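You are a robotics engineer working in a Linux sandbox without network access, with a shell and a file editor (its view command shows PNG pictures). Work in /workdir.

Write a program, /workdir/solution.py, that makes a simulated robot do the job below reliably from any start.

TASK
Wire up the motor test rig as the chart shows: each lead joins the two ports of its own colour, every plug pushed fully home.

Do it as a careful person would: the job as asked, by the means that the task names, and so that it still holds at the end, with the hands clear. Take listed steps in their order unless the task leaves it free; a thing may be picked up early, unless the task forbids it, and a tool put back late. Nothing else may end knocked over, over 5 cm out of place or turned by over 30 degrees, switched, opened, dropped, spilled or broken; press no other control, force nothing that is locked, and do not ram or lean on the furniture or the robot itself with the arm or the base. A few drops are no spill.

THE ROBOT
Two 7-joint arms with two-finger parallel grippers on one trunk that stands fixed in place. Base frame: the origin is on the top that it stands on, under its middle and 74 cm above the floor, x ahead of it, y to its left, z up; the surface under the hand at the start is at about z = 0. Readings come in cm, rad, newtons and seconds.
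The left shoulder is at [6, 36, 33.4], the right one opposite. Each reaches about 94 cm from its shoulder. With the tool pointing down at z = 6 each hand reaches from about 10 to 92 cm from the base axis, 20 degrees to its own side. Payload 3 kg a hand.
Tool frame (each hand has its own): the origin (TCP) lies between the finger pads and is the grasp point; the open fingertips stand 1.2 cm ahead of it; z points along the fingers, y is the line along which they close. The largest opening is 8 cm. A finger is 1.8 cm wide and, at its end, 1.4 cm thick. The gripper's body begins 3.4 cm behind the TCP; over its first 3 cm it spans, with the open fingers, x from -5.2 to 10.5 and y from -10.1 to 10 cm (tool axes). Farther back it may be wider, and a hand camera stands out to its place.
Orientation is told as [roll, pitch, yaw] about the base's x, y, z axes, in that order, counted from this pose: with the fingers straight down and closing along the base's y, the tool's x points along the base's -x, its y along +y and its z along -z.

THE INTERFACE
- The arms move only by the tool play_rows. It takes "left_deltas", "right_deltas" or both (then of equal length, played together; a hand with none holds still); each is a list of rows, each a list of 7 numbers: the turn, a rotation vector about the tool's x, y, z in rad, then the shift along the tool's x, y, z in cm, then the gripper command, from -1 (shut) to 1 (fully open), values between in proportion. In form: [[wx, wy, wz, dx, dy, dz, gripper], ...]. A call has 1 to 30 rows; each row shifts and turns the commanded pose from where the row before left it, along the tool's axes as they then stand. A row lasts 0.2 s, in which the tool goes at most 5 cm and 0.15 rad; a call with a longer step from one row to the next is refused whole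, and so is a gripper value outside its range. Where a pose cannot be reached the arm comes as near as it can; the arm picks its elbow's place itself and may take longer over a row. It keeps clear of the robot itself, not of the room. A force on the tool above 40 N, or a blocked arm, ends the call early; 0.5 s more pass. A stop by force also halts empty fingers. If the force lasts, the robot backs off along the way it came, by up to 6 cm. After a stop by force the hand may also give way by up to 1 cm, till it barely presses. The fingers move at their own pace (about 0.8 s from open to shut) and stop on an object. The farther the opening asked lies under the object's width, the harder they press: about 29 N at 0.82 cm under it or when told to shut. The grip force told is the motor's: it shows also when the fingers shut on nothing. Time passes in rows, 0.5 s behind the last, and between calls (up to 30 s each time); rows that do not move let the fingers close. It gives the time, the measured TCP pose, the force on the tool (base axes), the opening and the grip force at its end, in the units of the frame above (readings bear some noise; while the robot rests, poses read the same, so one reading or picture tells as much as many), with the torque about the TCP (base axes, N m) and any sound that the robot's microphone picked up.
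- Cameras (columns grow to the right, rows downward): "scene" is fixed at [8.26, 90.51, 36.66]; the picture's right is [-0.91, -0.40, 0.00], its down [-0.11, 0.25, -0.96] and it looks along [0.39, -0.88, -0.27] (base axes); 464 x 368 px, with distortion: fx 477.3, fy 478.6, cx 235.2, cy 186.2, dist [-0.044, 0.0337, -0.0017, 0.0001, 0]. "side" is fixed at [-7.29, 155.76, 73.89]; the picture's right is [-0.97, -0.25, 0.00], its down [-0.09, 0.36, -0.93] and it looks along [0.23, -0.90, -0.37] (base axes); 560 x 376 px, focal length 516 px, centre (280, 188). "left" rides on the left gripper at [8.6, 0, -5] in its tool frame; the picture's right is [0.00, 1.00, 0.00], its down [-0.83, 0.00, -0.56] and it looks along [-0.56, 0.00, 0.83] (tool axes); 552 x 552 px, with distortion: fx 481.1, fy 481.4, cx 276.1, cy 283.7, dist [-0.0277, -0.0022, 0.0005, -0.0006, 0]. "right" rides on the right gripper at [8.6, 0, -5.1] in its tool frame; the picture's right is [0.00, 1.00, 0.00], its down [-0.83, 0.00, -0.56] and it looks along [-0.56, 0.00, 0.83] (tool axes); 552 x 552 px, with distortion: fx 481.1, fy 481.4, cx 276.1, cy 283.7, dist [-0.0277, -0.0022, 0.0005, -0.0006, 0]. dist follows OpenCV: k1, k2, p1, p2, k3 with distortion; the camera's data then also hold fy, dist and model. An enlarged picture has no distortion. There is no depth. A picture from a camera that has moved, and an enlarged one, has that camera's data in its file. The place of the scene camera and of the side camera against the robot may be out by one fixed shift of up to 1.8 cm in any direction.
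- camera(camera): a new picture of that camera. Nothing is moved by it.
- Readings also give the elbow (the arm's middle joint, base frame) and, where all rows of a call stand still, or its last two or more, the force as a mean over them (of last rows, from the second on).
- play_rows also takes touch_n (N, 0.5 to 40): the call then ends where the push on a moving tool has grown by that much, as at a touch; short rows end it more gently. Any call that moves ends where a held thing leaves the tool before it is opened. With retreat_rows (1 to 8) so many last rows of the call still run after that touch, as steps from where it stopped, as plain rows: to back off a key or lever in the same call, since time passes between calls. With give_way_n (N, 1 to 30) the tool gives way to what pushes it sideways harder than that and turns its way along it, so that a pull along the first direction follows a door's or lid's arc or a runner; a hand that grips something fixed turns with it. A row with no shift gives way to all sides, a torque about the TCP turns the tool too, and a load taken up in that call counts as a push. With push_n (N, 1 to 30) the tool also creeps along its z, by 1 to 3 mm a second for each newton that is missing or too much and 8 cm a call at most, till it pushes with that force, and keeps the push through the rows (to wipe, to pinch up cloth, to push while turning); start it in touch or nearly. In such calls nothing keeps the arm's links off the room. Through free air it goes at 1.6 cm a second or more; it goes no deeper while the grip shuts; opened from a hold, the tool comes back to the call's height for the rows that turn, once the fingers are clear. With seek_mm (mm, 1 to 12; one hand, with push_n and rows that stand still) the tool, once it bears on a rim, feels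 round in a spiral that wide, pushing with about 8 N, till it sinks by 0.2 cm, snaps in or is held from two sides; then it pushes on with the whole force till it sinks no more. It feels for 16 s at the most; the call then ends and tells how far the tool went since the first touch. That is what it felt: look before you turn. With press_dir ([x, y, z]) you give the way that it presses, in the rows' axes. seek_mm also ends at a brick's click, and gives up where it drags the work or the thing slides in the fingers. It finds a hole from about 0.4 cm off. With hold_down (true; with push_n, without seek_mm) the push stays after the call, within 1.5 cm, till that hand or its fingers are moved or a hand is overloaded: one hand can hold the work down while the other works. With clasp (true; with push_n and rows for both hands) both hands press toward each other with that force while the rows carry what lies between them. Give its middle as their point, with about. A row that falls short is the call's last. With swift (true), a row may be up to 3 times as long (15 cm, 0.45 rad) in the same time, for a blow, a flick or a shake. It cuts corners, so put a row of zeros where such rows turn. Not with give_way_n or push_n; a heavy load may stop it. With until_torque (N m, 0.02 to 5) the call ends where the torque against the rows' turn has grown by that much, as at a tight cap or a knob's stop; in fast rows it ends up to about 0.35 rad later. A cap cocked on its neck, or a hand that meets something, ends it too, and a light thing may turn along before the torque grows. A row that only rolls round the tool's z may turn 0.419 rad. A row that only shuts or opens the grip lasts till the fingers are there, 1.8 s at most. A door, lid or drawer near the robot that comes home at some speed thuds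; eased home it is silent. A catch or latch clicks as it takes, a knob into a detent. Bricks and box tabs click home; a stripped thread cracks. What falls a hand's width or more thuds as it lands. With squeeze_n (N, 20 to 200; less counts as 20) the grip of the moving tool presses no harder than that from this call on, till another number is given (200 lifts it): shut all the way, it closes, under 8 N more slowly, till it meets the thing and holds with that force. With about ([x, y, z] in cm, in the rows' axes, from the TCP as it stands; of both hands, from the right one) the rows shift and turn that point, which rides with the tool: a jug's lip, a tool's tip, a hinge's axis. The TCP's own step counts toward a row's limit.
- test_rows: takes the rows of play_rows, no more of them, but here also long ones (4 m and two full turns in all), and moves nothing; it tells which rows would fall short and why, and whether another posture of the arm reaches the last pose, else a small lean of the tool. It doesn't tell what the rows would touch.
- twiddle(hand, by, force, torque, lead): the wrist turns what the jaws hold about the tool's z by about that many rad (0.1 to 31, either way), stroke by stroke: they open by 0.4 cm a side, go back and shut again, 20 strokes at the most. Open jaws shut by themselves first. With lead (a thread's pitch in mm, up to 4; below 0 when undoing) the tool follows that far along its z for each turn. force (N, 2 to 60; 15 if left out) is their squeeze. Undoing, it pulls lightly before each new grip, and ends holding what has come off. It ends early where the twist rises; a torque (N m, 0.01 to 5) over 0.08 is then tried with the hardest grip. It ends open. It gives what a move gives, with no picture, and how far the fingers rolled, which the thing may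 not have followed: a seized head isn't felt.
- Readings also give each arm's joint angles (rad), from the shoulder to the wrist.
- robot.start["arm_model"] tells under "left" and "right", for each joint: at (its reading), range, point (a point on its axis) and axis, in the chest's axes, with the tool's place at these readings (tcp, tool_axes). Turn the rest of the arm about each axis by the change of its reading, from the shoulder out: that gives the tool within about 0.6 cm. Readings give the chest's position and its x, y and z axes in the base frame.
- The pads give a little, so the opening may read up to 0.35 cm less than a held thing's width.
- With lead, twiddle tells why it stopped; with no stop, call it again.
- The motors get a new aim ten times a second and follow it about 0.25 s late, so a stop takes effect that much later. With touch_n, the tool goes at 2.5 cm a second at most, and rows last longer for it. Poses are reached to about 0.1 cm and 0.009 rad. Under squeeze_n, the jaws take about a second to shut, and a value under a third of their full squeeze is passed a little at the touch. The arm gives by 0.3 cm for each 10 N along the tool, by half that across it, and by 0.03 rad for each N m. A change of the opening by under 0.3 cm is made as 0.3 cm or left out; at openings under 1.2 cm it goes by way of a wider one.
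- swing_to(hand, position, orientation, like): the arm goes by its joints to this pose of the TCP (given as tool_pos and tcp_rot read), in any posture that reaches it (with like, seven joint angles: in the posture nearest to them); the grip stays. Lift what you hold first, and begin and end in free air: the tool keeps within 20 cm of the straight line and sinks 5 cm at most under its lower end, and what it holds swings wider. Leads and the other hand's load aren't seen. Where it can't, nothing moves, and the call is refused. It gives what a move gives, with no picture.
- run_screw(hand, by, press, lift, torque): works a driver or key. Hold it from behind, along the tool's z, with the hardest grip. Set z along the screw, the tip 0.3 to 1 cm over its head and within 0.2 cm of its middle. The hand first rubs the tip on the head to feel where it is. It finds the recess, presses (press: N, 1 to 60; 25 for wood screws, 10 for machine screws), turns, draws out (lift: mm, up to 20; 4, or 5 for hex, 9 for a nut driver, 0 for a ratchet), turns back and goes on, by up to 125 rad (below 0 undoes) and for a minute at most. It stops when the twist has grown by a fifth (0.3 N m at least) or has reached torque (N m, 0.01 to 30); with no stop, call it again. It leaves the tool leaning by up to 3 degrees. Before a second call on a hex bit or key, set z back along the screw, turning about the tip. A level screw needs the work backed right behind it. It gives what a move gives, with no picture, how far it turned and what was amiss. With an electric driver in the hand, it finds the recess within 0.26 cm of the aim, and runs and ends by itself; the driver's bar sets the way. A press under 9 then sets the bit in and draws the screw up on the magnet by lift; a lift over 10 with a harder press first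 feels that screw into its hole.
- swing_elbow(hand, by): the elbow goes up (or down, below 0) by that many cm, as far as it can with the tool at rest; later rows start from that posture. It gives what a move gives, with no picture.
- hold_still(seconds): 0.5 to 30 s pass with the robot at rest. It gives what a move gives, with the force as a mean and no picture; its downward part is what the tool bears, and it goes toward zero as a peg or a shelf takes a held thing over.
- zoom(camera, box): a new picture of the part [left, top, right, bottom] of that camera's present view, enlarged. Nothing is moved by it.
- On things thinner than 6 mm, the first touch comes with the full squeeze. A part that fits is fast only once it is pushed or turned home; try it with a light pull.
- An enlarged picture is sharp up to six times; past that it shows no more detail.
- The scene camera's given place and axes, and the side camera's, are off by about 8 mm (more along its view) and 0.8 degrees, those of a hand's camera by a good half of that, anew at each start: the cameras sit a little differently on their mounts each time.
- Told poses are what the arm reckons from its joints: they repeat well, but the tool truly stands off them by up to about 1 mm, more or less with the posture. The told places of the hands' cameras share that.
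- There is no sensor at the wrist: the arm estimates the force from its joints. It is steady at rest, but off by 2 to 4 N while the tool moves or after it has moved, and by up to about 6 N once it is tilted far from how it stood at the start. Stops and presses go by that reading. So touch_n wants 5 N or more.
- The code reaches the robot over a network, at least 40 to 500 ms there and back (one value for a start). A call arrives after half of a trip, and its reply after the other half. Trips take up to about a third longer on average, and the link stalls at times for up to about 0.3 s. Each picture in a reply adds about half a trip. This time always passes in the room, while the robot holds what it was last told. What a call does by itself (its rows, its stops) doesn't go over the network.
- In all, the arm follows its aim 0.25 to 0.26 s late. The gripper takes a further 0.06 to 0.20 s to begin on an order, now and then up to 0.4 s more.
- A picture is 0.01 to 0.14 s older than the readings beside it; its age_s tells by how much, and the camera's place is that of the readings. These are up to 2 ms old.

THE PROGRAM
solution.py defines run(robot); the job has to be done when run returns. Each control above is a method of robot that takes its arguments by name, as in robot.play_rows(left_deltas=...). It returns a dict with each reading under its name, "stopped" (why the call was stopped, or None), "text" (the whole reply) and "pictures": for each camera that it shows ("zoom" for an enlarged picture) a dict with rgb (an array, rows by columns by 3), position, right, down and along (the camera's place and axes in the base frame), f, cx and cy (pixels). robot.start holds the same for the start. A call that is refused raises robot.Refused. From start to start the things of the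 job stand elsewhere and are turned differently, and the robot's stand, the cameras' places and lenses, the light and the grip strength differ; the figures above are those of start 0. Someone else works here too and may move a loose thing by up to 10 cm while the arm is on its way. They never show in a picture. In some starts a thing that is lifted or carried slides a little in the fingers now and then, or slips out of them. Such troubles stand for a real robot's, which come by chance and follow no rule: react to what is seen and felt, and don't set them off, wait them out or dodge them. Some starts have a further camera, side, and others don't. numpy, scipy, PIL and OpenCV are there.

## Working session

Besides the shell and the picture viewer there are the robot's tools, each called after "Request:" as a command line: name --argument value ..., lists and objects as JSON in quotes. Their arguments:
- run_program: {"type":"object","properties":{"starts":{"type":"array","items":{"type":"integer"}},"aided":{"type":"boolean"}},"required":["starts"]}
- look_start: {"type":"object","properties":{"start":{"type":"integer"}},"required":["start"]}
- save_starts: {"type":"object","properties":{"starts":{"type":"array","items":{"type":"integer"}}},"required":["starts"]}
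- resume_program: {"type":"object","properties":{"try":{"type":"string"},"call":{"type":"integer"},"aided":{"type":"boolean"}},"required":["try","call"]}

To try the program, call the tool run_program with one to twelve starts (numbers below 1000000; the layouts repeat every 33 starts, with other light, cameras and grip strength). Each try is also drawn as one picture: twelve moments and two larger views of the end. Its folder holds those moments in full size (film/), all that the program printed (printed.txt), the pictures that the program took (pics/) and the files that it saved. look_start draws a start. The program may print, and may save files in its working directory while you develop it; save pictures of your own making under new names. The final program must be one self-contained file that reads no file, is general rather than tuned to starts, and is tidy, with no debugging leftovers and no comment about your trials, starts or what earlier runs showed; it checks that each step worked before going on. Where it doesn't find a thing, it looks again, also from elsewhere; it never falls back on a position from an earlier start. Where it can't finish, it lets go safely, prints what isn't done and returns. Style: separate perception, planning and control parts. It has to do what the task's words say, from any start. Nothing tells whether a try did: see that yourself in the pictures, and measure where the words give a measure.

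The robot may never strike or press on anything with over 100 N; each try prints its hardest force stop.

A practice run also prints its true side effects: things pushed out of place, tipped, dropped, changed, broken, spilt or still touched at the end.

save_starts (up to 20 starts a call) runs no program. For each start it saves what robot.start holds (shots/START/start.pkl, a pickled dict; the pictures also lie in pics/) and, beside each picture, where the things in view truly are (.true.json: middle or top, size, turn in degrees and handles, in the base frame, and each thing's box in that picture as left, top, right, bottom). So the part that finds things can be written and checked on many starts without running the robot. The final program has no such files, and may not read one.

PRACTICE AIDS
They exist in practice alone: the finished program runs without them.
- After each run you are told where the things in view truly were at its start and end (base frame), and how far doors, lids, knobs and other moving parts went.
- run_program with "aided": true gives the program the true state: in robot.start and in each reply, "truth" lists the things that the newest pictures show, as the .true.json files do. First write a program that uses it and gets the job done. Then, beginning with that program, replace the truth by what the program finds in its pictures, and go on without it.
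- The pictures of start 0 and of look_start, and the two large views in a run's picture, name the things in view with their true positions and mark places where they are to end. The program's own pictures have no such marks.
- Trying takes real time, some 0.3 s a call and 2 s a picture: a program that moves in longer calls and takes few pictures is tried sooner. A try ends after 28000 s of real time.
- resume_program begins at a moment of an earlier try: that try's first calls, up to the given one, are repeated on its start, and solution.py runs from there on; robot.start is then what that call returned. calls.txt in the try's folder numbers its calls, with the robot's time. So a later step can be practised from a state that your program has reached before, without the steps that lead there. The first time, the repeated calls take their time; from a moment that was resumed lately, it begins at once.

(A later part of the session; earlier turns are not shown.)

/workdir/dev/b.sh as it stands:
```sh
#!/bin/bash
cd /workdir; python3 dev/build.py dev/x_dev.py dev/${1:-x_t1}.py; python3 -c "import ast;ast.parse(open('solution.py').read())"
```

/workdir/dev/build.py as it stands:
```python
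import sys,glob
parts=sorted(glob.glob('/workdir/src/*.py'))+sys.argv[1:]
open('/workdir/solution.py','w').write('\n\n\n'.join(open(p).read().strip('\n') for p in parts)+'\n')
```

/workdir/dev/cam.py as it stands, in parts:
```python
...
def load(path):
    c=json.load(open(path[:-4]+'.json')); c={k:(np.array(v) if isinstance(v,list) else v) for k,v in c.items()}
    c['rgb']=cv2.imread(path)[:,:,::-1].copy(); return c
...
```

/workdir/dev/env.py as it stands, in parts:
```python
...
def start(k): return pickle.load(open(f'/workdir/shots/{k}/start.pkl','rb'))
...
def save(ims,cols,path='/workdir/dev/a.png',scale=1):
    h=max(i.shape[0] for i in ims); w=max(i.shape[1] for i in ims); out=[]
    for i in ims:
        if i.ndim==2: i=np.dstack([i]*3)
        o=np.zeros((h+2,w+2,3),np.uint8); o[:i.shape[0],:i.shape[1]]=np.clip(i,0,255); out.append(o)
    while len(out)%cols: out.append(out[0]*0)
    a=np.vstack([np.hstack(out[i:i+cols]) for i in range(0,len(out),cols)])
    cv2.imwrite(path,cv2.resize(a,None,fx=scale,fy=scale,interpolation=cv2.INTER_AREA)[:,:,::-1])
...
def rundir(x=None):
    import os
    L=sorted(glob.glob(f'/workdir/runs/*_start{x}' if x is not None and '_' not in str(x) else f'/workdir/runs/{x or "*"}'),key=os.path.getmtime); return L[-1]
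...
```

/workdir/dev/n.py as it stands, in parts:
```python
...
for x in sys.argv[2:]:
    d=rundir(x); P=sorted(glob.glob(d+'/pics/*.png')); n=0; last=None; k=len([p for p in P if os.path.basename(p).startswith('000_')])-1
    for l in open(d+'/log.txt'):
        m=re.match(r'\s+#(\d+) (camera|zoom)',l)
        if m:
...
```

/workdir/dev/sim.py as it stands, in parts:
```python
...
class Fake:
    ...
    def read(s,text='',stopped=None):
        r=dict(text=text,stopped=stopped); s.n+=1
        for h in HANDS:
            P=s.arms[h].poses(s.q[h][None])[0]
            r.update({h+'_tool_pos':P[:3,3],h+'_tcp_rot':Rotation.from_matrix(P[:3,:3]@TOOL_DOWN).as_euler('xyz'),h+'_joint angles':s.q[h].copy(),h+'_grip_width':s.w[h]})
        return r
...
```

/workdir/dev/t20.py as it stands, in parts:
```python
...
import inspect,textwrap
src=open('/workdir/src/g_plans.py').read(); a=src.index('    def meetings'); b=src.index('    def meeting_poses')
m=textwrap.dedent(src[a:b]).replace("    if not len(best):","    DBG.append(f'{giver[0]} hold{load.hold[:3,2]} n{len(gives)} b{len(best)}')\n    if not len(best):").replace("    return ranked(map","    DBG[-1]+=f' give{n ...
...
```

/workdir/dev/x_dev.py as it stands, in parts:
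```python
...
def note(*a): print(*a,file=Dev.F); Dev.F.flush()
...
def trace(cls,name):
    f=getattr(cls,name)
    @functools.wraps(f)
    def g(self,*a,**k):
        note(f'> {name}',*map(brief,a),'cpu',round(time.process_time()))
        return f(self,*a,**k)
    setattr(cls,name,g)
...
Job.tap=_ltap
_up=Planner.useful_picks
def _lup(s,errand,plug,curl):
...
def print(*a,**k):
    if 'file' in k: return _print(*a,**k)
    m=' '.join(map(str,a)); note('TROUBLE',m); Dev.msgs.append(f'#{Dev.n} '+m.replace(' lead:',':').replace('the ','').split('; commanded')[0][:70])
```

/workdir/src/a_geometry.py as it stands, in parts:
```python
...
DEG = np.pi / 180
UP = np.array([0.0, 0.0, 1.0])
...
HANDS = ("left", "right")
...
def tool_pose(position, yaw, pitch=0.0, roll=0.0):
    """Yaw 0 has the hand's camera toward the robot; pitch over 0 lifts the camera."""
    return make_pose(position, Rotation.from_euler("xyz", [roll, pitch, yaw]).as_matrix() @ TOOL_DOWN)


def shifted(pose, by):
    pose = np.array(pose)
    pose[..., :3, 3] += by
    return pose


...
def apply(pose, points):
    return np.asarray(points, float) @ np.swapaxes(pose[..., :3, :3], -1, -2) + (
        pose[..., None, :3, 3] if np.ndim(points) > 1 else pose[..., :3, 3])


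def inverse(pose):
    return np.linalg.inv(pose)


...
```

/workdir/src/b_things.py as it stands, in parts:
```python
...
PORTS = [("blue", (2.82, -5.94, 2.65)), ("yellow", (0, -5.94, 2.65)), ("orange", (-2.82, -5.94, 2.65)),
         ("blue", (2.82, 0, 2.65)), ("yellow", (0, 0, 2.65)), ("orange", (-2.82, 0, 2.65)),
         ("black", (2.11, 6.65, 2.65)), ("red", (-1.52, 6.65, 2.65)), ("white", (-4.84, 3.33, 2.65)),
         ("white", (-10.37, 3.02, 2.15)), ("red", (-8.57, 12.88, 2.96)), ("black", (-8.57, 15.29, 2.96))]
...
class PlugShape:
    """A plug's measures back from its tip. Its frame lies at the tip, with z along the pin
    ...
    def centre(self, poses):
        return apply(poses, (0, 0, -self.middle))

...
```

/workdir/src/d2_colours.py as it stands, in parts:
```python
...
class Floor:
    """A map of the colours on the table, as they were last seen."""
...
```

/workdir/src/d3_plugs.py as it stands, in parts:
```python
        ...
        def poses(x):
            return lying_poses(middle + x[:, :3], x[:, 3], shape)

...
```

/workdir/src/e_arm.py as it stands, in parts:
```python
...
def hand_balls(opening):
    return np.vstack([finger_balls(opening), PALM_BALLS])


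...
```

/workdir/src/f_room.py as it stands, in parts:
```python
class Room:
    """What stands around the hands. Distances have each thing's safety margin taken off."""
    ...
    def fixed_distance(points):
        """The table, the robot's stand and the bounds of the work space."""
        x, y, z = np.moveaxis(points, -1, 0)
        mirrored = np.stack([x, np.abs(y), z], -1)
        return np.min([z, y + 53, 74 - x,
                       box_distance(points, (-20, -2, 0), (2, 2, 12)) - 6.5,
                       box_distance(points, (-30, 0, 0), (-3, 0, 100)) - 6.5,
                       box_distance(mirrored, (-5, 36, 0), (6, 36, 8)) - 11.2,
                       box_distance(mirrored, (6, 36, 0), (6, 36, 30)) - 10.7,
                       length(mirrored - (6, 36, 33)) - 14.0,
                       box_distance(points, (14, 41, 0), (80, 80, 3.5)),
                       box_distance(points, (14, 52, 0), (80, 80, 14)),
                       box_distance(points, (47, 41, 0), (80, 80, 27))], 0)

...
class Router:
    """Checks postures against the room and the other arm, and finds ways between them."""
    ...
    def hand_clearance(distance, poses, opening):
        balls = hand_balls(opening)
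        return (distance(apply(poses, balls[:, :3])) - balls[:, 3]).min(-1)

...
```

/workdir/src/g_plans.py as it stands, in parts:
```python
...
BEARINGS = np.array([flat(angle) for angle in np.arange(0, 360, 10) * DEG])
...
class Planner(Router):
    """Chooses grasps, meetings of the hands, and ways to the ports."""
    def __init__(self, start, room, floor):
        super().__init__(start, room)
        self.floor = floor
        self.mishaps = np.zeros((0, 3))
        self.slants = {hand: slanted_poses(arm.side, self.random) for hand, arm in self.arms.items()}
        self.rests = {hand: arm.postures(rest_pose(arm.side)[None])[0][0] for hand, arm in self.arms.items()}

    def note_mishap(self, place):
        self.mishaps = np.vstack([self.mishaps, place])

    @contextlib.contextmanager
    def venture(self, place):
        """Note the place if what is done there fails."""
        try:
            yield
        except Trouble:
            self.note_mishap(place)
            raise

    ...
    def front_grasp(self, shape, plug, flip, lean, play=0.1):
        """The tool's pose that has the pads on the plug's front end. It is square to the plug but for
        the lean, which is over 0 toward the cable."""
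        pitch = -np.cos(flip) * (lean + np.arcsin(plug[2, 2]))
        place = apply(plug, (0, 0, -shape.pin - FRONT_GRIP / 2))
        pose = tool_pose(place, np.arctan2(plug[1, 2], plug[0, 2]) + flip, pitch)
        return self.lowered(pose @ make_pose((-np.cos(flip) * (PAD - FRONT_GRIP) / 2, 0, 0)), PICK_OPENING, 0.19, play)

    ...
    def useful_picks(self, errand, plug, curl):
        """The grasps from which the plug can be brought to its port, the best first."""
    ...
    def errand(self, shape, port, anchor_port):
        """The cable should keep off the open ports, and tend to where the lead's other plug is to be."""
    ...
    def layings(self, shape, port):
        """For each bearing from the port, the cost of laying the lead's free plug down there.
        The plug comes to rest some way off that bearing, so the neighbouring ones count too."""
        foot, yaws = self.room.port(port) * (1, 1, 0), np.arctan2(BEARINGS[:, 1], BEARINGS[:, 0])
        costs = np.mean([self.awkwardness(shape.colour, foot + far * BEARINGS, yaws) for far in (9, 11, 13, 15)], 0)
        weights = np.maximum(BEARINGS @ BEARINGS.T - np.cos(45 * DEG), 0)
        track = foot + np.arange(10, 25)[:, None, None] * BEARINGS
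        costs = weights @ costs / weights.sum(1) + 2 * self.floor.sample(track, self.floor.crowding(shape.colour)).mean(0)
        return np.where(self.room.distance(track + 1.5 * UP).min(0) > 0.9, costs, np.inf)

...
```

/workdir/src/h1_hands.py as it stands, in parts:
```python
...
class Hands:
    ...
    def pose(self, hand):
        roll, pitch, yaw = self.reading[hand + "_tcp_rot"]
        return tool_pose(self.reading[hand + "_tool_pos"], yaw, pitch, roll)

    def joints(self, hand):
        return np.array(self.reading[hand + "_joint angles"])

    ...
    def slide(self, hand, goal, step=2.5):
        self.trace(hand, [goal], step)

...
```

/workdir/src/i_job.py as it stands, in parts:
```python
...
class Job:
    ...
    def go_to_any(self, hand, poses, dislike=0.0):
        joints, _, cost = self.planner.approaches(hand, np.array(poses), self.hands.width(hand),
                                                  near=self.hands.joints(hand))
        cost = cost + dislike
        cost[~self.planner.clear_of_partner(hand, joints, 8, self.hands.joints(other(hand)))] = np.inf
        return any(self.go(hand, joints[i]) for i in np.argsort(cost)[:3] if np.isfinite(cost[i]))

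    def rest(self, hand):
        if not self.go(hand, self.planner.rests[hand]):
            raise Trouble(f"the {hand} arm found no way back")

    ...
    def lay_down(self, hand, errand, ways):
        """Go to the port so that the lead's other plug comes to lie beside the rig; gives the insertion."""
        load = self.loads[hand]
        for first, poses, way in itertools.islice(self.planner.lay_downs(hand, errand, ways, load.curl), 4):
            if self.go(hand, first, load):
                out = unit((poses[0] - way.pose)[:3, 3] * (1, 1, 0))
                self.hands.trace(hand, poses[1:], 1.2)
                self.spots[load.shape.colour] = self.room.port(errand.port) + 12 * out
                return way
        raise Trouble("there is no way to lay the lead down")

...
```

View /workdir/dev/a.png

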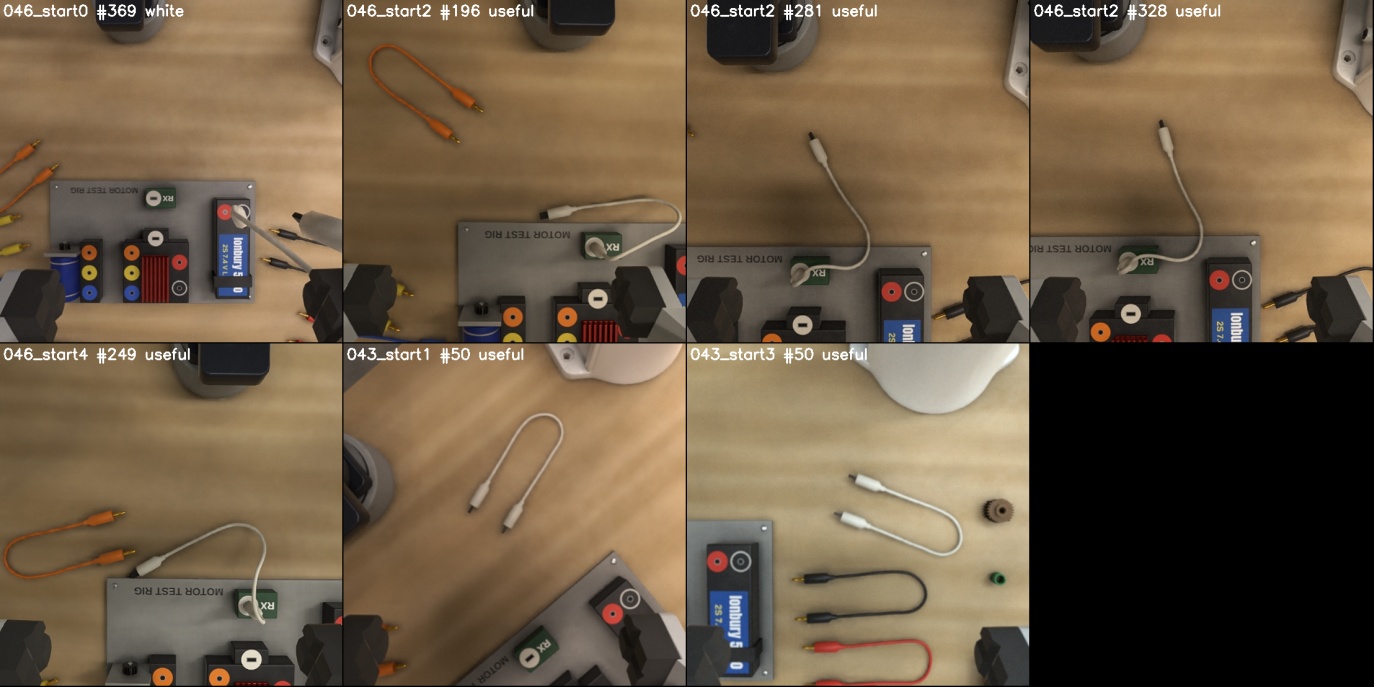

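```bash
cd /workdir && cat > dev/lay.py <<'EOF'
import re,sys,glob,numpy as np
num=lambda s:np.array([float(v) for v in s.split()])
for d in sorted(sum([glob.glob(f'/workdir/runs/{a}') for a in sys.argv[1:]],[])):
    L=open(d+'/log.txt').read().splitlines(); cur=None
    for i,l in enumerate(L):
        if l.startswith('> lay_down'):
            sw=None
            for m in L[i+1:]:
                g=re.search(r'(swin|play) \w \[(.*?)\] \[(.*?)\]',m)
                if g and g[1]=='swin': sw=num(g[2])
                if g and g[1]=='play' and sw is not None: e=num(g[2]); cur=(l.split()[3],sw,e,num(g[3])[2],[x for x in L[i:i+12] if 'curl' in x]); break
        g=re.search(r'fit \d+ rest (\w+) \[(.*?)\] slope (-?\d+).* fit ([\d.]+)',l)
        if g and cur and cur[0].startswith(g[1]) and float(g[4])>.4:
            n,sw,e,yaw,c=cur; b=np.degrees(np.arctan2(*(sw-e)[1::-1]))%360; p=num(g[2]); a=np.degrees(np.arctan2(*(p-e)[1::-1]))%360
            ok='NO' if 'no useful' in L[i+1] else 'ok'
            print(d.split('/')[-1][:3],d.split('start')[-1],n,f'yaw {yaw:.0f} bearing {b:.0f} -> {a:.0f} r {np.linalg.norm((p-e)[:2]):.0f} slope {g[3]}',ok,*[x.strip() for x in c]); cur=None
EOF
python3 dev/lay.py '043*' '046*'
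cat > dev/st.py <<'EOF'
exec(open('/workdir/dev/env.py').read())
def load_state(x,i):
    S=pickle.load(open(rundir(x)+'/states.pkl','rb'))[i]; room=Room(); room.__dict__.update(pickle.loads(S['room'])); F=Floor(); F.seen=np.float32(S['seen']); F.shares={k:np.float32(v) for k,v in S['shares'].items()}
    P=Planner(start(int(rundir(x).split('start')[-1])%33),room,F); P.mishaps=S['mishaps']; return S,P,PlugShape(S['colour'])
if __name__=='__main__' and sys.argv[0].endswith('st.py'):
  for x in sys.argv[1:]:
    for i in range(len(pickle.load(open(rundir(x)+'/states.pkl','rb')))):
        S,P,sh=load_state(x,i); plug=S['plug']; t=time.process_time()
        picks=P.picks(sh,plug); e=P.errand(sh,S['port'],S['anchor_port']); u=P.useful_picks(e,plug,S['curl'])
        G=[P.front_grasp(sh,plug,f,0) for f in (0,np.pi)]
        print(x,i,sh.colour,S['anchor_port'],sh.centre(plug),'dir',round(np.arctan2(plug[1,2],plug[0,2])/DEG),'slope',round(np.arcsin(plug[2,2])/DEG),'clear',[g is not None and round(P.hand_clearance(P.room.distance,g[None],2)[0],1) for g in G],'picks',len(picks),'useful',[(p.hand[0],np.round(np.array(p.way)/DEG).tolist(),round(p.cost,1)) for p in u[:2]],f'{time.process_time()-t:.0f}s')
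EOF
python3 dev/st.py 046_start2 046_start4 043_start1 043_start3; sed -n '/^def hand_balls/,/^def ball_gap/p;/^def finger_balls/,/^$/p' src/e_arm.py
```

```text
043 0 white>9 yaw 42 bearing 220 -> 48 r 8 slope -7 NO
043 0 white>9 yaw 25 bearing 210 -> 166 r 2 slope -17 NO
043 1 white>9 yaw -132 bearing 270 -> 273 r 32 slope 1 ok
043 2 white>9 yaw -114 bearing 220 -> 250 r 15 slope 0 ok
043 2 white>9 yaw -27 bearing 240 -> 253 r 8 slope -18 NO
043 2 white>9 yaw 45 bearing 210 -> 212 r 7 slope -35 NO
043 3 white>9 yaw -152 bearing 210 -> 204 r 7 slope -1 ok
043 4 white>9 yaw -127 bearing 270 -> 282 r 16 slope -12 NO
043 4 white>9 yaw 165 bearing 160 -> 146 r 11 slope -1 ok
043 7 white>9 yaw -93 bearing 220 -> 280 r 32 slope -28 ok
043 7 white>9 yaw -27 bearing 220 -> 282 r 6 slope -17 ok
046 0 white>9 yaw -94 bearing 220 -> 174 r 6 slope 0 ok
046 2 white>9 yaw 105 bearing 230 -> 227 r 5 slope -1 NO
046 2 white>9 yaw -15 bearing 150 -> 172 r 14 slope 0 NO
046 2 white>9 yaw -16 bearing 140 -> 163 r 14 slope 0 NO
046 4 white>9 yaw 53 bearing 220 -> 251 r 11 slope 0 NO
046 4 white>9 yaw 180 bearing 150 -> 123 r 9 slope -1 ok
046 5 white>9 yaw -121 bearing 210 -> 212 r 12 slope -2 ok
046 8 white>9 yaw -90 bearing 210 -> 163 r 7 slope -11 ok
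046 9 white>9 yaw -125 bearing 220 -> 220 r 12 slope 0 ok
046_start2 0 white 9 [23.95 -0.46  0.6 ] dir -77 slope -1 clear [False, False] picks 0 useful [] 0s
046_start2 1 white 9 [14.11  5.04  0.59] dir -154 slope 0 clear [np.float64(-0.8), np.float64(-5.5)] picks 0 useful [] 0s
046_start2 2 white 9 [14.06  7.25  0.58] dir -164 slope 0 clear [np.float64(-0.1), np.float64(-5.2)] picks 0 useful [] 0s
046_start4 0 white 9 [23.67 -7.34  0.59] dir -60 slope 0 clear [False, False] picks 0 useful [] 0s
043_start1 0 white None [10.66 10.28  0.6 ] dir -72 slope 0 clear [np.float64(-4.9), np.float64(-4.9)] picks 0 useful [] 0s
043_start1 1 white None [14.82 11.7   0.6 ] dir -71 slope 0 clear [np.float64(-1.2), np.float64(-1.2)] picks 0 useful [] 0s
043_start3 0 white None [20.89 28.63  0.6 ] dir -111 slope 0 clear [np.float64(-4.7), np.float64(-4.7)] picks 0 useful [] 0s
043_start3 1 white None [25.01 27.02  0.59] dir -111 slope 0 clear [np.float64(-0.3), np.float64(-0.3)] picks 0 useful [] 0s
def finger_balls(opening):
    """The fingers as balls (x, y, z, radius) in the tool frame."""
    y = opening / 2
    return np.array([ball for s in (-1, 1) for ball in (
        *[(x, s * (y + d), 0.85, 0.36) for x in (-0.56, 0.56) for d in (0.35, 1.05)],
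        (0, s * (y + 0.8), -0.3, 0.95), (0, s * (y + 1.3), -2.2, 1.3))])

def hand_balls(opening):
    return np.vstack([finger_balls(opening), PALM_BALLS])


def ball_gap(centres, radii, other_centres, other_radii, fingers=True):
```

```bash
cd /workdir && sed -n '1,/^def finger_balls/p' src/e_arm.py | head -40; cat > dev/x_e6.py <<'EOF'
import pickle
def run(robot):
    J=Job(robot); H=J.hands; out=[]
    for h in HANDS:
        H.slide(h,shifted(H.pose(h),(36-H.pose(h)[2,3])*UP),4)
    J.rest('right'); J.rest('left')
    for h,s in (('left',1),('right',-1)):
        for yaw in range(-180,180,30):
            if not J.go_to_any(h,[tool_pose((30,s*12,14),yaw*DEG)]): continue
            for a,b in (((24,s*0,.8),(6,s*0,.8)),((22,s*9,.8),(6,s*5,.8)),((20,s*16,.8),(2,s*14,.8)),((24,s*18,.8),(10,s*30,.8)),((34,s*28,.8),(16,s*33,.8))):
                P=np.array([tool_pose(p,yaw*DEG) for p in np.linspace(a,b,30)])
                steps=inverse(np.concatenate([H.pose(h)[None],P[:-1]]))@P
                rows=np.column_stack([Rotation.from_matrix(steps[:,:3,:3]).as_rotvec(),steps[:,:3,3],np.full(30,-.5)])
                r=robot.test_rows(**{h+'_deltas':rows.round(5).tolist()}); out.append((h,yaw,P,r['text'],H.joints(h)))
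        J.rest(h)
    pickle.dump(out,open('tests.pkl','wb')); print(out[0][3][:900])
EOF
python3 dev/build.py dev/x_e6.py
```

```text
# =============================================================================
# Planning: the arms, the room, and ways through it
# =============================================================================

def finger_balls(opening):
```

Request:
run_program --starts '[3]'

```text
start 3: the program ran to its end; ended at 112 s after 160 calls; force stops 0; side effects: none; picture: runs/047_start3/film.png
truly, at the start (base frame, cm): red lead middle [41.1, 31.3, 0.3]; red plug middle [39.1, 23.6, 0.6], turned -176.0 degrees; red plug middle [43.5, 23.8, 0.6], turned -176.0 degrees; black lead middle [33.2, 30.3, 0.3]; black plug middle [31.4, 22.5, 0.6], turned -175.0 degrees; black plug middle [35.8, 22.8, 0.6], turned -174.0 degrees; blue lead middle [41.5, -28.4, 0.3]; blue plug middle [39.9, -20.6, 0.6], turned 178.0 degrees; blue plug middle [44.3, -20.9, 0.6], turned 177.0 degrees; yellow lead middle [33.5, -26.2, 0.3]; yellow plug middle [31.2, -18.6, 0.6], turned -177.0 degrees; yellow plug middle [35.6, -18.5, 0.6], turned -177.0 degrees; orange lead middle [20.8, -21.4, 0.3]; orange plug middle [21.1, -13.4, 0.6], turned 163.0 degrees; orange plug middle [25.3, -14.8, 0.6], turned 163.0 degrees; white lead middle [25.7, 34.6, 0.3]
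truly, at the end (base frame, cm): red lead middle [41.1, 31.3, 0.3]; red plug middle [39.1, 23.6, 0.6], turned -176.0 degrees; red plug middle [43.5, 23.8, 0.6], turned -176.0 degrees; black lead middle [33.2, 30.3, 0.3]; black plug middle [31.4, 22.5, 0.6], turned -175.0 degrees; black plug middle [35.8, 22.8, 0.6], turned -174.0 degrees; blue lead middle [41.5, -28.4, 0.3]; blue plug middle [39.9, -20.6, 0.6], turned 178.0 degrees; blue plug middle [44.3, -20.9, 0.6], turned 177.0 degrees; yellow lead middle [33.5, -26.2, 0.3]; yellow plug middle [31.2, -18.6, 0.6], turned -177.0 degrees; yellow plug middle [35.6, -18.5, 0.6], turned -177.0 degrees; orange lead middle [20.8, -21.4, 0.3]; orange plug middle [21.1, -13.4, 0.6], turned 163.0 degrees; orange plug middle [25.3, -14.8, 0.6], turned 163.0 degrees; white lead middle [25.7, 34.6, 0.3]
left hand would fall short: row 27, 28, 29, 30 (row 27: the arm would meet the robot's body; short by 0.9 cm and 0.0 rad; no clear posture reaches the last pose from here; it does with the tool turned by [0.0, 0.524, 0.0] rad about the base axes)
```

```bash
cd /workdir && sed -n '14,32p' src/e_arm.py; cat > dev/t37.py <<'EOF'
exec(open('/workdir/dev/env.py').read())
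import re
T=pickle.load(open('/workdir/runs/047_start3/tests.pkl','rb')); rows={}
for h,yaw,P,text,q in T:
    m=re.search(r'row (\d+): ([^;]*)',text); c=Router.hand_clearance(lambda p:Room.fixed_distance(p+ (0,0,0))+10*(p[...,2]<2.2)*0,P,2)
    b=hand_balls(2); pts=apply(P,b[:,:3]); d=Room.fixed_distance(pts); d=np.where(np.abs(d-pts[...,2])<1e-6,9,d-b[:,3]).min(1)
    if m and 'meet' in m[2]: s=f'{d[int(m[1])-1]:5.1f}'+('b' if 'body' in m[2] else 'o')
    elif m: s=f'{d[int(m[1])-1]:5.1f}j'
    else: s=f'<{d.min():4.1f} '
    rows.setdefault((h,yaw),[]).append(s)
for k,v in rows.items(): print(k[0][0],f'{k[1]:5}',*v)
print({re.search(r'row (\d+): ([^;]*)',t[3])[2] for t in T if 'row' in t[3] and ':' in t[3] and 'short' in t[3]})
EOF
python3 dev/t37.py
```

```text
FINGER_BALLS = len(finger_balls(0))
PALM_BALLS = np.array([*[(x, y, -4.2, 0.8) for x in (-1.25, 1.25) for y in np.linspace(-9.4, 9.4, 11)],
                       *[(0, y, -7.2, 3.1) for y in np.linspace(-7.2, 7.2, 7)],
                       *[(x, y, -9.0, 1.0) for x in (-1.6, 1.6) for y in (-9.3, 9.3)],
                       *[(-4.4, y, z, 0.85) for y in (-1.2, 1.2) for z in (-6.3, -8.5)],
                       (9.0, 0, -5.7, 1.8), (7.0, 0, -7.6, 0.8), (5.5, 0, -9.0, 0.8),
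                       (0, 6.5, -13.5, 2.8), (0, 0, -13.0, 4.8), (0, 0, -18.0, 5.0), (0, 0, -23.5, 5.5)])


def hand_balls(opening):
    return np.vstack([finger_balls(opening), PALM_BALLS])


def ball_gap(centres, radii, other_centres, other_radii, fingers=True):
    """The least gap between the balls of two hands or arms, with or without that between their fingers."""
    squares = ((centres ** 2).sum(-1)[:, :, None] + (other_centres ** 2).sum(-1)[:, None]
               - 2 * centres @ other_centres.swapaxes(1, 2))
    gaps = np.sqrt(np.maximum(squares, 0)) - radii[:, None] - other_radii
l  -180  -5.9b  -5.5b  -4.6b  -2.0b  -2.2b
l  -150  -5.9b  -6.0b <-3.0   -1.7b  -2.8b
l  -120  -5.2b  -6.0b < 0.2   -1.6b  -2.0b
l   -90  -4.1b  -5.0b <-0.5   -2.0b  -1.9b
l   -60  -5.2b  -4.7b <-1.5   -1.1b  -1.9b
l   -30  -5.8b  -4.6b  -4.1b  -1.0b  -1.4b
l     0  -5.2b  -5.5b  -4.6b  -1.4b  -0.6b
l    30  -5.8b  -6.0b <-3.0   -1.7b  -1.6b
l    60  -3.5b  -6.6b <-4.1   -1.6b  -2.0b
l    90  -4.1b  -3.4b  -5.3b  -0.9b  -1.9b
l   120  -4.6b  -4.7b   5.9j  -1.9b  -1.3b
l   150  -5.9b  -4.6b   6.2j  -1.9b  -2.2b
r  -180  -5.9b  -5.5b  -4.6b  -2.0b  -2.2b
r  -150  -5.9b  -4.6b   6.2j  -1.9b  -2.2b
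r  -120  -4.6b  -4.7b   5.9j  -1.9b   4.6b
r   -90  -4.1b  -3.4b  -5.3b  -0.9b  -1.9b
r   -60  -3.5b  -7.1b <-4.1   -1.6b  -1.3b
r   -30  -5.8b  -6.0b <-3.0   -1.7b  -1.6b
r     0  -5.9b  -5.5b  -4.6b  -1.4b  -0.6b
r    30  -5.8b  -4.6b  -4.1b  -1.0b  -1.4b
r    60  -5.2b  -4.7b <-1.5   -1.1j  -1.9b
r    90  -4.1b  -4.7b <-0.5   -2.0b  -0.6j
r   120  -5.2b  -6.0b < 0.2   -1.6b  -0.7j
r   150  -5.9b  -6.0b <-3.0   -1.1j  -2.8b
{'joint 3, 7 at its end (1 is at the shoulder)', "the arm would meet the robot's body", 'joint 4, 6 at its end (1 is at the shoulder)', 'joint 4 at its end (1 is at the shoulder)'}
```

```bash
cd /workdir && python3 - <<'EOF'
p='src/f_room.py'; s=open(p).read()
s=s.replace("(2, 2, 12)) - 6.5","(2, 2, 12)) - 3.8").replace("(6, 36, 8)) - 11.2","(6, 36, 8)) - 10.5").replace("(6, 36, 30)) - 10.7","(6, 36, 30)) - 10.1")
open(p,'w').write(s)
p='src/g_plans.py'; s=open(p).read()
s=s.replace("""        self.mishaps = np.zeros((0, 3))
""","""        self.mishaps = np.zeros((0, 3))
        self.laid = np.zeros((len(PORTS), len(BEARINGS)))       # the cost of laying a lead as it was laid before
""")
s=s.replace("""    @contextlib.contextmanager""","""    def note_laying(self, port, out):
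        self.laid[port] += 3 * np.maximum(BEARINGS @ out, 0) ** 8

    @contextlib.contextmanager""")
s=s.replace("""> 0.9, costs, np.inf)""","""> 0.9, costs + self.laid[port], np.inf)""")
open(p,'w').write(s)
p='src/i_job.py'; s=open(p).read()
s=s.replace("""                self.hands.trace(hand, poses[1:], 1.2)
                self.spots[load.shape.colour] = self.room.port""","""                self.hands.trace(hand, poses[1:], 1.2)
                self.planner.note_laying(errand.port, out)
                self.spots[load.shape.colour] = self.room.port""")
open(p,'w').write(s)
s=open('dev/x_dev.py').read()
s=s.replace("_up=Planner.useful_picks","""_ld=Job.lay_down
def _lld(s,hand,errand,ways):
    w=_ld(s,hand,errand,ways); c=w.pose[:3,:3]@s.loads[hand].curl; note('   curl',round(np.arctan2(c[1],c[0])/DEG)%360); return w
Job.lay_down=_lld
_up=Planner.useful_picks""")
open('dev/x_dev.py','w').write(s)
EOF
python3 dev/st.py 046_start2 043_start1 043_start3; sed -n '/#333/,/#384/p' runs/046_start0/log.txt | cut -c1-140 | head -60
```

```text
046_start2 0 white 9 [23.95 -0.46  0.6 ] dir -77 slope -1 clear [False, False] picks 0 useful [] 0s
046_start2 1 white 9 [14.11  5.04  0.59] dir -154 slope 0 clear [np.float64(0.1), np.float64(-2.8)] picks 3 useful [('r', [0.0, -6.0], np.float64(5.7)), ('l', [0.0, 0.0], np.float64(7.4))] 1s
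046_start2 2 white 9 [14.06  7.25  0.58] dir -164 slope 0 clear [np.float64(0.1), np.float64(-2.5)] picks 1 useful [('l', [0.0, -6.0], np.float64(10.8))] 0s
043_start1 0 white None [10.66 10.28  0.6 ] dir -72 slope 0 clear [np.float64(-2.2), np.float64(-2.2)] picks 0 useful [] 0s
043_start1 1 white None [14.82 11.7   0.6 ] dir -71 slope 0 clear [np.float64(0.1), np.float64(0.1)] picks 3 useful [('l', [0.0, -12.0], np.float64(8.6)), ('r', [0.0, -6.0], np.float64(12.7))] 1s
043_start3 0 white None [20.89 28.63  0.6 ] dir -111 slope 0 clear [np.float64(-4.0), np.float64(-4.0)] picks 0 useful [] 0s
043_start3 1 white None [25.01 27.02  0.59] dir -111 slope 0 clear [np.float64(0.1), np.float64(0.1)] picks 11 useful [('r', [180.0, 0.0], np.float64(4.8)), ('r', [0.0, 0.0], np.float64(6.3))] 1s
   #333 zoom {'camera': 'left', 'box': [191, 328, 415, 552]}
   fit 18 hold white [33.18  3.44  7.59] slope -90 moved [-0.02 -0.18 -0.23] [0. 0.] roll 0 fit 0.61
   fit 19 blade white [33.3   3.12  7.4 ] slope -90 moved [-0.32  0.13  0.19] [-0.  0.] roll 0 fit 0.27
TROUBLE white lead: the plug did not snap in
> recover cpu 31
> set_down right cpu 31
> set_down left cpu 31
   #334 t557 play l [32.59  2.67  8.52] [  0   0 149] w 1.06 F [2. 0. 0.]   
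   #335 t558 swin l [20.81 -4.31 10.73] [  0   0 120] w 1.06 F [ 2.  1. -0.]   
   #336 t560 play l [18.88 -6.72  3.72] [  0   0 120] w 1.03 F [5. 2. 4.]   heard: pop
   #337 t562 play l [18.92 -6.69  3.68] [  0   0 120] w 1.75 F [ 2. -1.  2.]   
   #338 t563 play l [18.82 -6.75  5.98] [  0   0 120] w 1.75 F [ 2. -0. -1.]   
   #339 t565 play l [18.8  -6.76  5.97] [  0   0 120] w 6.05 F [ 2. -0. -1.]   
   #340 t566 play l [18.86 -6.74 12.02] [  0   0 120] w 6.05 F [ 2. -0. -2.]   
   #341 t569 swin l [37.04 37.04 44.02] [  0   0 -90] w 6.05 F [ 2. -2.  1.]   
> check_ports cpu 31
   #342 t571 swin l [33.55 13.79 26.41] [  0   0 -59] w 6.05 F [2. 1. 3.]   
   #343 t572 swin l [29.22 10.1  22.04] [  0   0 -50] w 6.05 F [ 3. -0.  1.]   
   #344 t573 play l [29.22 10.11 22.03] [  0   0 -50] w 8.0 F [ 4. -0.  1.]   
   #345 camera {'camera': 'left'}
   #346 zoom {'camera': 'left', 'box': [164, 259, 370, 465]}
   #347 zoom {'camera': 'left', 'box': [209, 88, 464, 343]}
   #348 t576 swin l [35.46 11.73 22.01] [   0    0 -100] w 8.0 F [ 0. -1.  2.]   
   #349 camera {'camera': 'left'}
   #350 zoom {'camera': 'left', 'box': [246, 238, 458, 449]}
   #351 zoom {'camera': 'left', 'box': [131, 74, 389, 333]}
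   #352 t579 swin l [30.03  6.68 22.02] [  0   0 -37] w 8.0 F [ 2. -1. -1.]   
   #353 t581 swin l [26.49  4.26 22.04] [0 0 0] w 8.0 F [ 3. -1.  0.]   
   #354 camera {'camera': 'left'}
   #355 zoom {'camera': 'left', 'box': [81, 214, 300, 433]}
   #356 zoom {'camera': 'left', 'box': [251, 153, 487, 389]}
   #357 t584 swin l [38.07 18.33 33.03] [  1   0 -45] w 8.0 F [ 1. -1.  0.]   
   #358 t586 swin l [37.   37.06 43.99] [  0   0 -90] w 8.0 F [ 1. -2.  0.]   
> connect white>8 cpu 32
> pick_up white>8 cpu 32
> choose_pick white>8 cpu 32
> look_for white>8 cpu 32
   #359 t588 play r [ 37.02 -37.02  44.01] [ 0  0 90] w 8.0 F [ 4. -1. -1.]   
   #360 t590 swin r [ 35.7  -19.68  34.63] [16  6 49] w 8.0 F [ 2. -2. -2.]   
   #361 t592 swin r [23.8  -5.98 25.05] [ 0 34  0] w 8.0 F [ 3. -0. -3.]   
   #362 camera {'camera': 'right'}
   #363 t595 swin r [ 35.42 -19.06  34.35] [16  7 47] w 8.0 F [ 2.  1. -3.]   
   #364 t597 swin r [ 36.97 -37.04  44.03] [ 0  0 90] w 8.0 F [ 3.  1. -1.]   
   #365 t600 swin l [41.16 19.39 38.74] [-15   7 -47] w 8.0 F [2. 3. 3.]   
   #366 t602 swin l [35.2   0.18 30.04] [ 0 34  0] w 8.0 F [2. 1. 1.]   
   #367 camera {'camera': 'left'}
   #368 t604 swin l [27.86  6.36 35.05] [ 0 34  0] w 8.0 F [ 2. -0.  2.]   
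   #369 camera {'camera': 'left'}
   #370 zoom {'camera': 'left', 'box': [0, 392, 110, 502]}
   #371 t607 swin l [40.33 -8.12 21.24] [ -6   3 -87] w 8.0 F [0. 2. 3.]   
   #372 t608 swin l [ 41.5  -12.8   17.11] [   0    0 -113] w 8.0 F [0. 0. 1.]   
   #373 zoom {'camera': 'left', 'box': [189, 192, 382, 385]}
   fit 20 rest white [ 39.19 -18.24   0.59] slope 0 moved [-0.01  0.01  0.  ] [-0.    0.15] roll 0 fit 0.21
TROUBLE white lead: no plug can be taken where it lies
> recover cpu 34
> set_down left cpu 34
   #374 t611 swin l [37.   37.02 43.97] [  0   0 -90] w 8.0 F [3. 0. 1.]   
> set_down right cpu 34
> rearrange white>8 cpu 34
> unplug white 9 cpu 34
```

```bash
cd /workdir && python3 - <<'EOF'
exec(open('/workdir/dev/env.py').read())
import re,os
def pic(x,ns):
    d=rundir(x); P=sorted(glob.glob(d+'/pics/*.png')); k=len([p for p in P if os.path.basename(p).startswith('000_')])-1; out=[]
    for l in open(d+'/log.txt'):
        m=re.match(r'\s+#(\d+) (camera|zoom)',l)
        if m:
            k+=1
            if int(m[1]) in ns: im=cv2.imread(P[k])[:,:,::-1].copy(); cv2.putText(im,f'{x} #{m[1]}',(5,25),0,.8,(255,255,255),2); out.append(im)
    return out
save(pic('046_start0',(333,345,354,367)),4,scale=.62)
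open('dev/q.py','w').write('''exec(open('/workdir/dev/env.py').read())
import re,os
ims=[]
for a in sys.argv[1:]:
    x,_,ns=a.partition(':'); ns=[int(n) for n in ns.split(',')]
    d=rundir(x); P=sorted(glob.glob(d+'/pics/*.png')); k=len([p for p in P if os.path.basename(p).startswith('000_')])-1
    for l in open(d+'/log.txt'):
        m=re.match(r'\\s+#(\\d+) (camera|zoom)',l)
        if m:
            k+=1
            if int(m[1]) in ns: im=cv2.imread(P[k])[:,:,::-1].copy(); cv2.putText(im,f'{x} #{m[1]}',(5,25),0,.8,(255,255,255),2); ims.append(im)
save(ims,min(4,len(ims)),scale=.62)
''')
EOF
grep -E "swin|TROUBLE|> (hand_over|plug_in|line_up)" runs/046_start0/log.txt | sed -n '/#12[0-9]/,/#333/p' | cut -c1-75 | head -40
```

```text
   #122 t201 swin r [28.24 -2.71 10.3 ] [22  9 72] w 1.03 F [ 2. -0. -2.]  
   #123 t204 swin r [32.42 -6.   10.56] [ 45 -31  78] w 1.03 F [ 0.  0. -3.
   #124 t205 swin r [33.51 -6.92 10.6 ] [ 45 -47  77] w 1.03 F [ 1.  1. -3.
   #126 t208 swin l [41.51 14.56 35.29] [-34  -6 -21] w 4.03 F [1. 2. 2.]  
   #127 t211 swin l [38.9   1.92 24.86] [-22  47  51] w 4.03 F [2. 2. 3.]  
   #128 t212 swin l [33.78 -0.8  15.32] [ 33  36 131] w 4.03 F [3. 1. 2.]  
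   #135 t221 swin r [ 37.01 -37.03  44.02] [ 0  0 90] w 3.01 F [ 2. -0. -0.
> plug_in left white>8 cpu 25
   #137 t225 swin l [32.4  -0.53 10.51] [-27  20   6] w 1.08 F [ 2. -0.  2.
   #138 t228 swin l [32.56  2.    9.91] [-17 -11 -75] w 1.08 F [-2. -1.  1.
   #139 t230 swin l [32.84  3.3   9.87] [   2   -7 -164] w 1.08 F [ 1. -1. 
   #140 t232 swin l [32.7   3.67  9.84] [  0   0 142] w 1.08 F [ 0. -0.  2.
> line_up_blade left white>8 . cpu 25
   #148 t237 swin l [32.73  3.75  9.89] [  0   0 140] w 1.08 F [0. 1. 2.]  
> line_up_blade left white>8 . cpu 27
   #212 t338 swin l [33.21  3.45  9.69] [  0   0 149] w 1.03 F [ 1. -1.  1.
> line_up_blade left white>8 . cpu 29
   #276 t444 swin l [33.86  3.03  9.91] [  0   0 150] w 1.03 F [-0.  1.  2.
TROUBLE white lead: the plug did not snap in
   #335 t558 swin l [20.81 -4.31 10.73] [  0   0 120] w 1.06 F [ 2.  1. -0.
   #341 t569 swin l [37.04 37.04 44.02] [  0   0 -90] w 6.05 F [ 2. -2.  1.
   #342 t571 swin l [33.55 13.79 26.41] [  0   0 -59] w 6.05 F [2. 1. 3.]  
   #343 t572 swin l [29.22 10.1  22.04] [  0   0 -50] w 6.05 F [ 3. -0.  1.
   #348 t576 swin l [35.46 11.73 22.01] [   0    0 -100] w 8.0 F [ 0. -1.  
   #352 t579 swin l [30.03  6.68 22.02] [  0   0 -37] w 8.0 F [ 2. -1. -1.]
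   #353 t581 swin l [26.49  4.26 22.04] [0 0 0] w 8.0 F [ 3. -1.  0.]   
   #357 t584 swin l [38.07 18.33 33.03] [  1   0 -45] w 8.0 F [ 1. -1.  0.]
   #358 t586 swin l [37.   37.06 43.99] [  0   0 -90] w 8.0 F [ 1. -2.  0.]
   #360 t590 swin r [ 35.7  -19.68  34.63] [16  6 49] w 8.0 F [ 2. -2. -2.]
   #361 t592 swin r [23.8  -5.98 25.05] [ 0 34  0] w 8.0 F [ 3. -0. -3.]   
   #363 t595 swin r [ 35.42 -19.06  34.35] [16  7 47] w 8.0 F [ 2.  1. -3.]
   #364 t597 swin r [ 36.97 -37.04  44.03] [ 0  0 90] w 8.0 F [ 3.  1. -1.]
   #365 t600 swin l [41.16 19.39 38.74] [-15   7 -47] w 8.0 F [2. 3. 3.]   
   #366 t602 swin l [35.2   0.18 30.04] [ 0 34  0] w 8.0 F [2. 1. 1.]   
   #368 t604 swin l [27.86  6.36 35.05] [ 0 34  0] w 8.0 F [ 2. -0.  2.]   
   #371 t607 swin l [40.33 -8.12 21.24] [ -6   3 -87] w 8.0 F [0. 2. 3.]   
   #372 t608 swin l [ 41.5  -12.8   17.11] [   0    0 -113] w 8.0 F [0. 0. 
TROUBLE white lead: no plug can be taken where it lies
   #374 t611 swin l [37.   37.02 43.97] [  0   0 -90] w 8.0 F [3. 0. 1.]   
   #376 t615 swin r [27.22  3.28  9.53] [  0   0 165] w 2.65 F [ 2.  0. -2.
```

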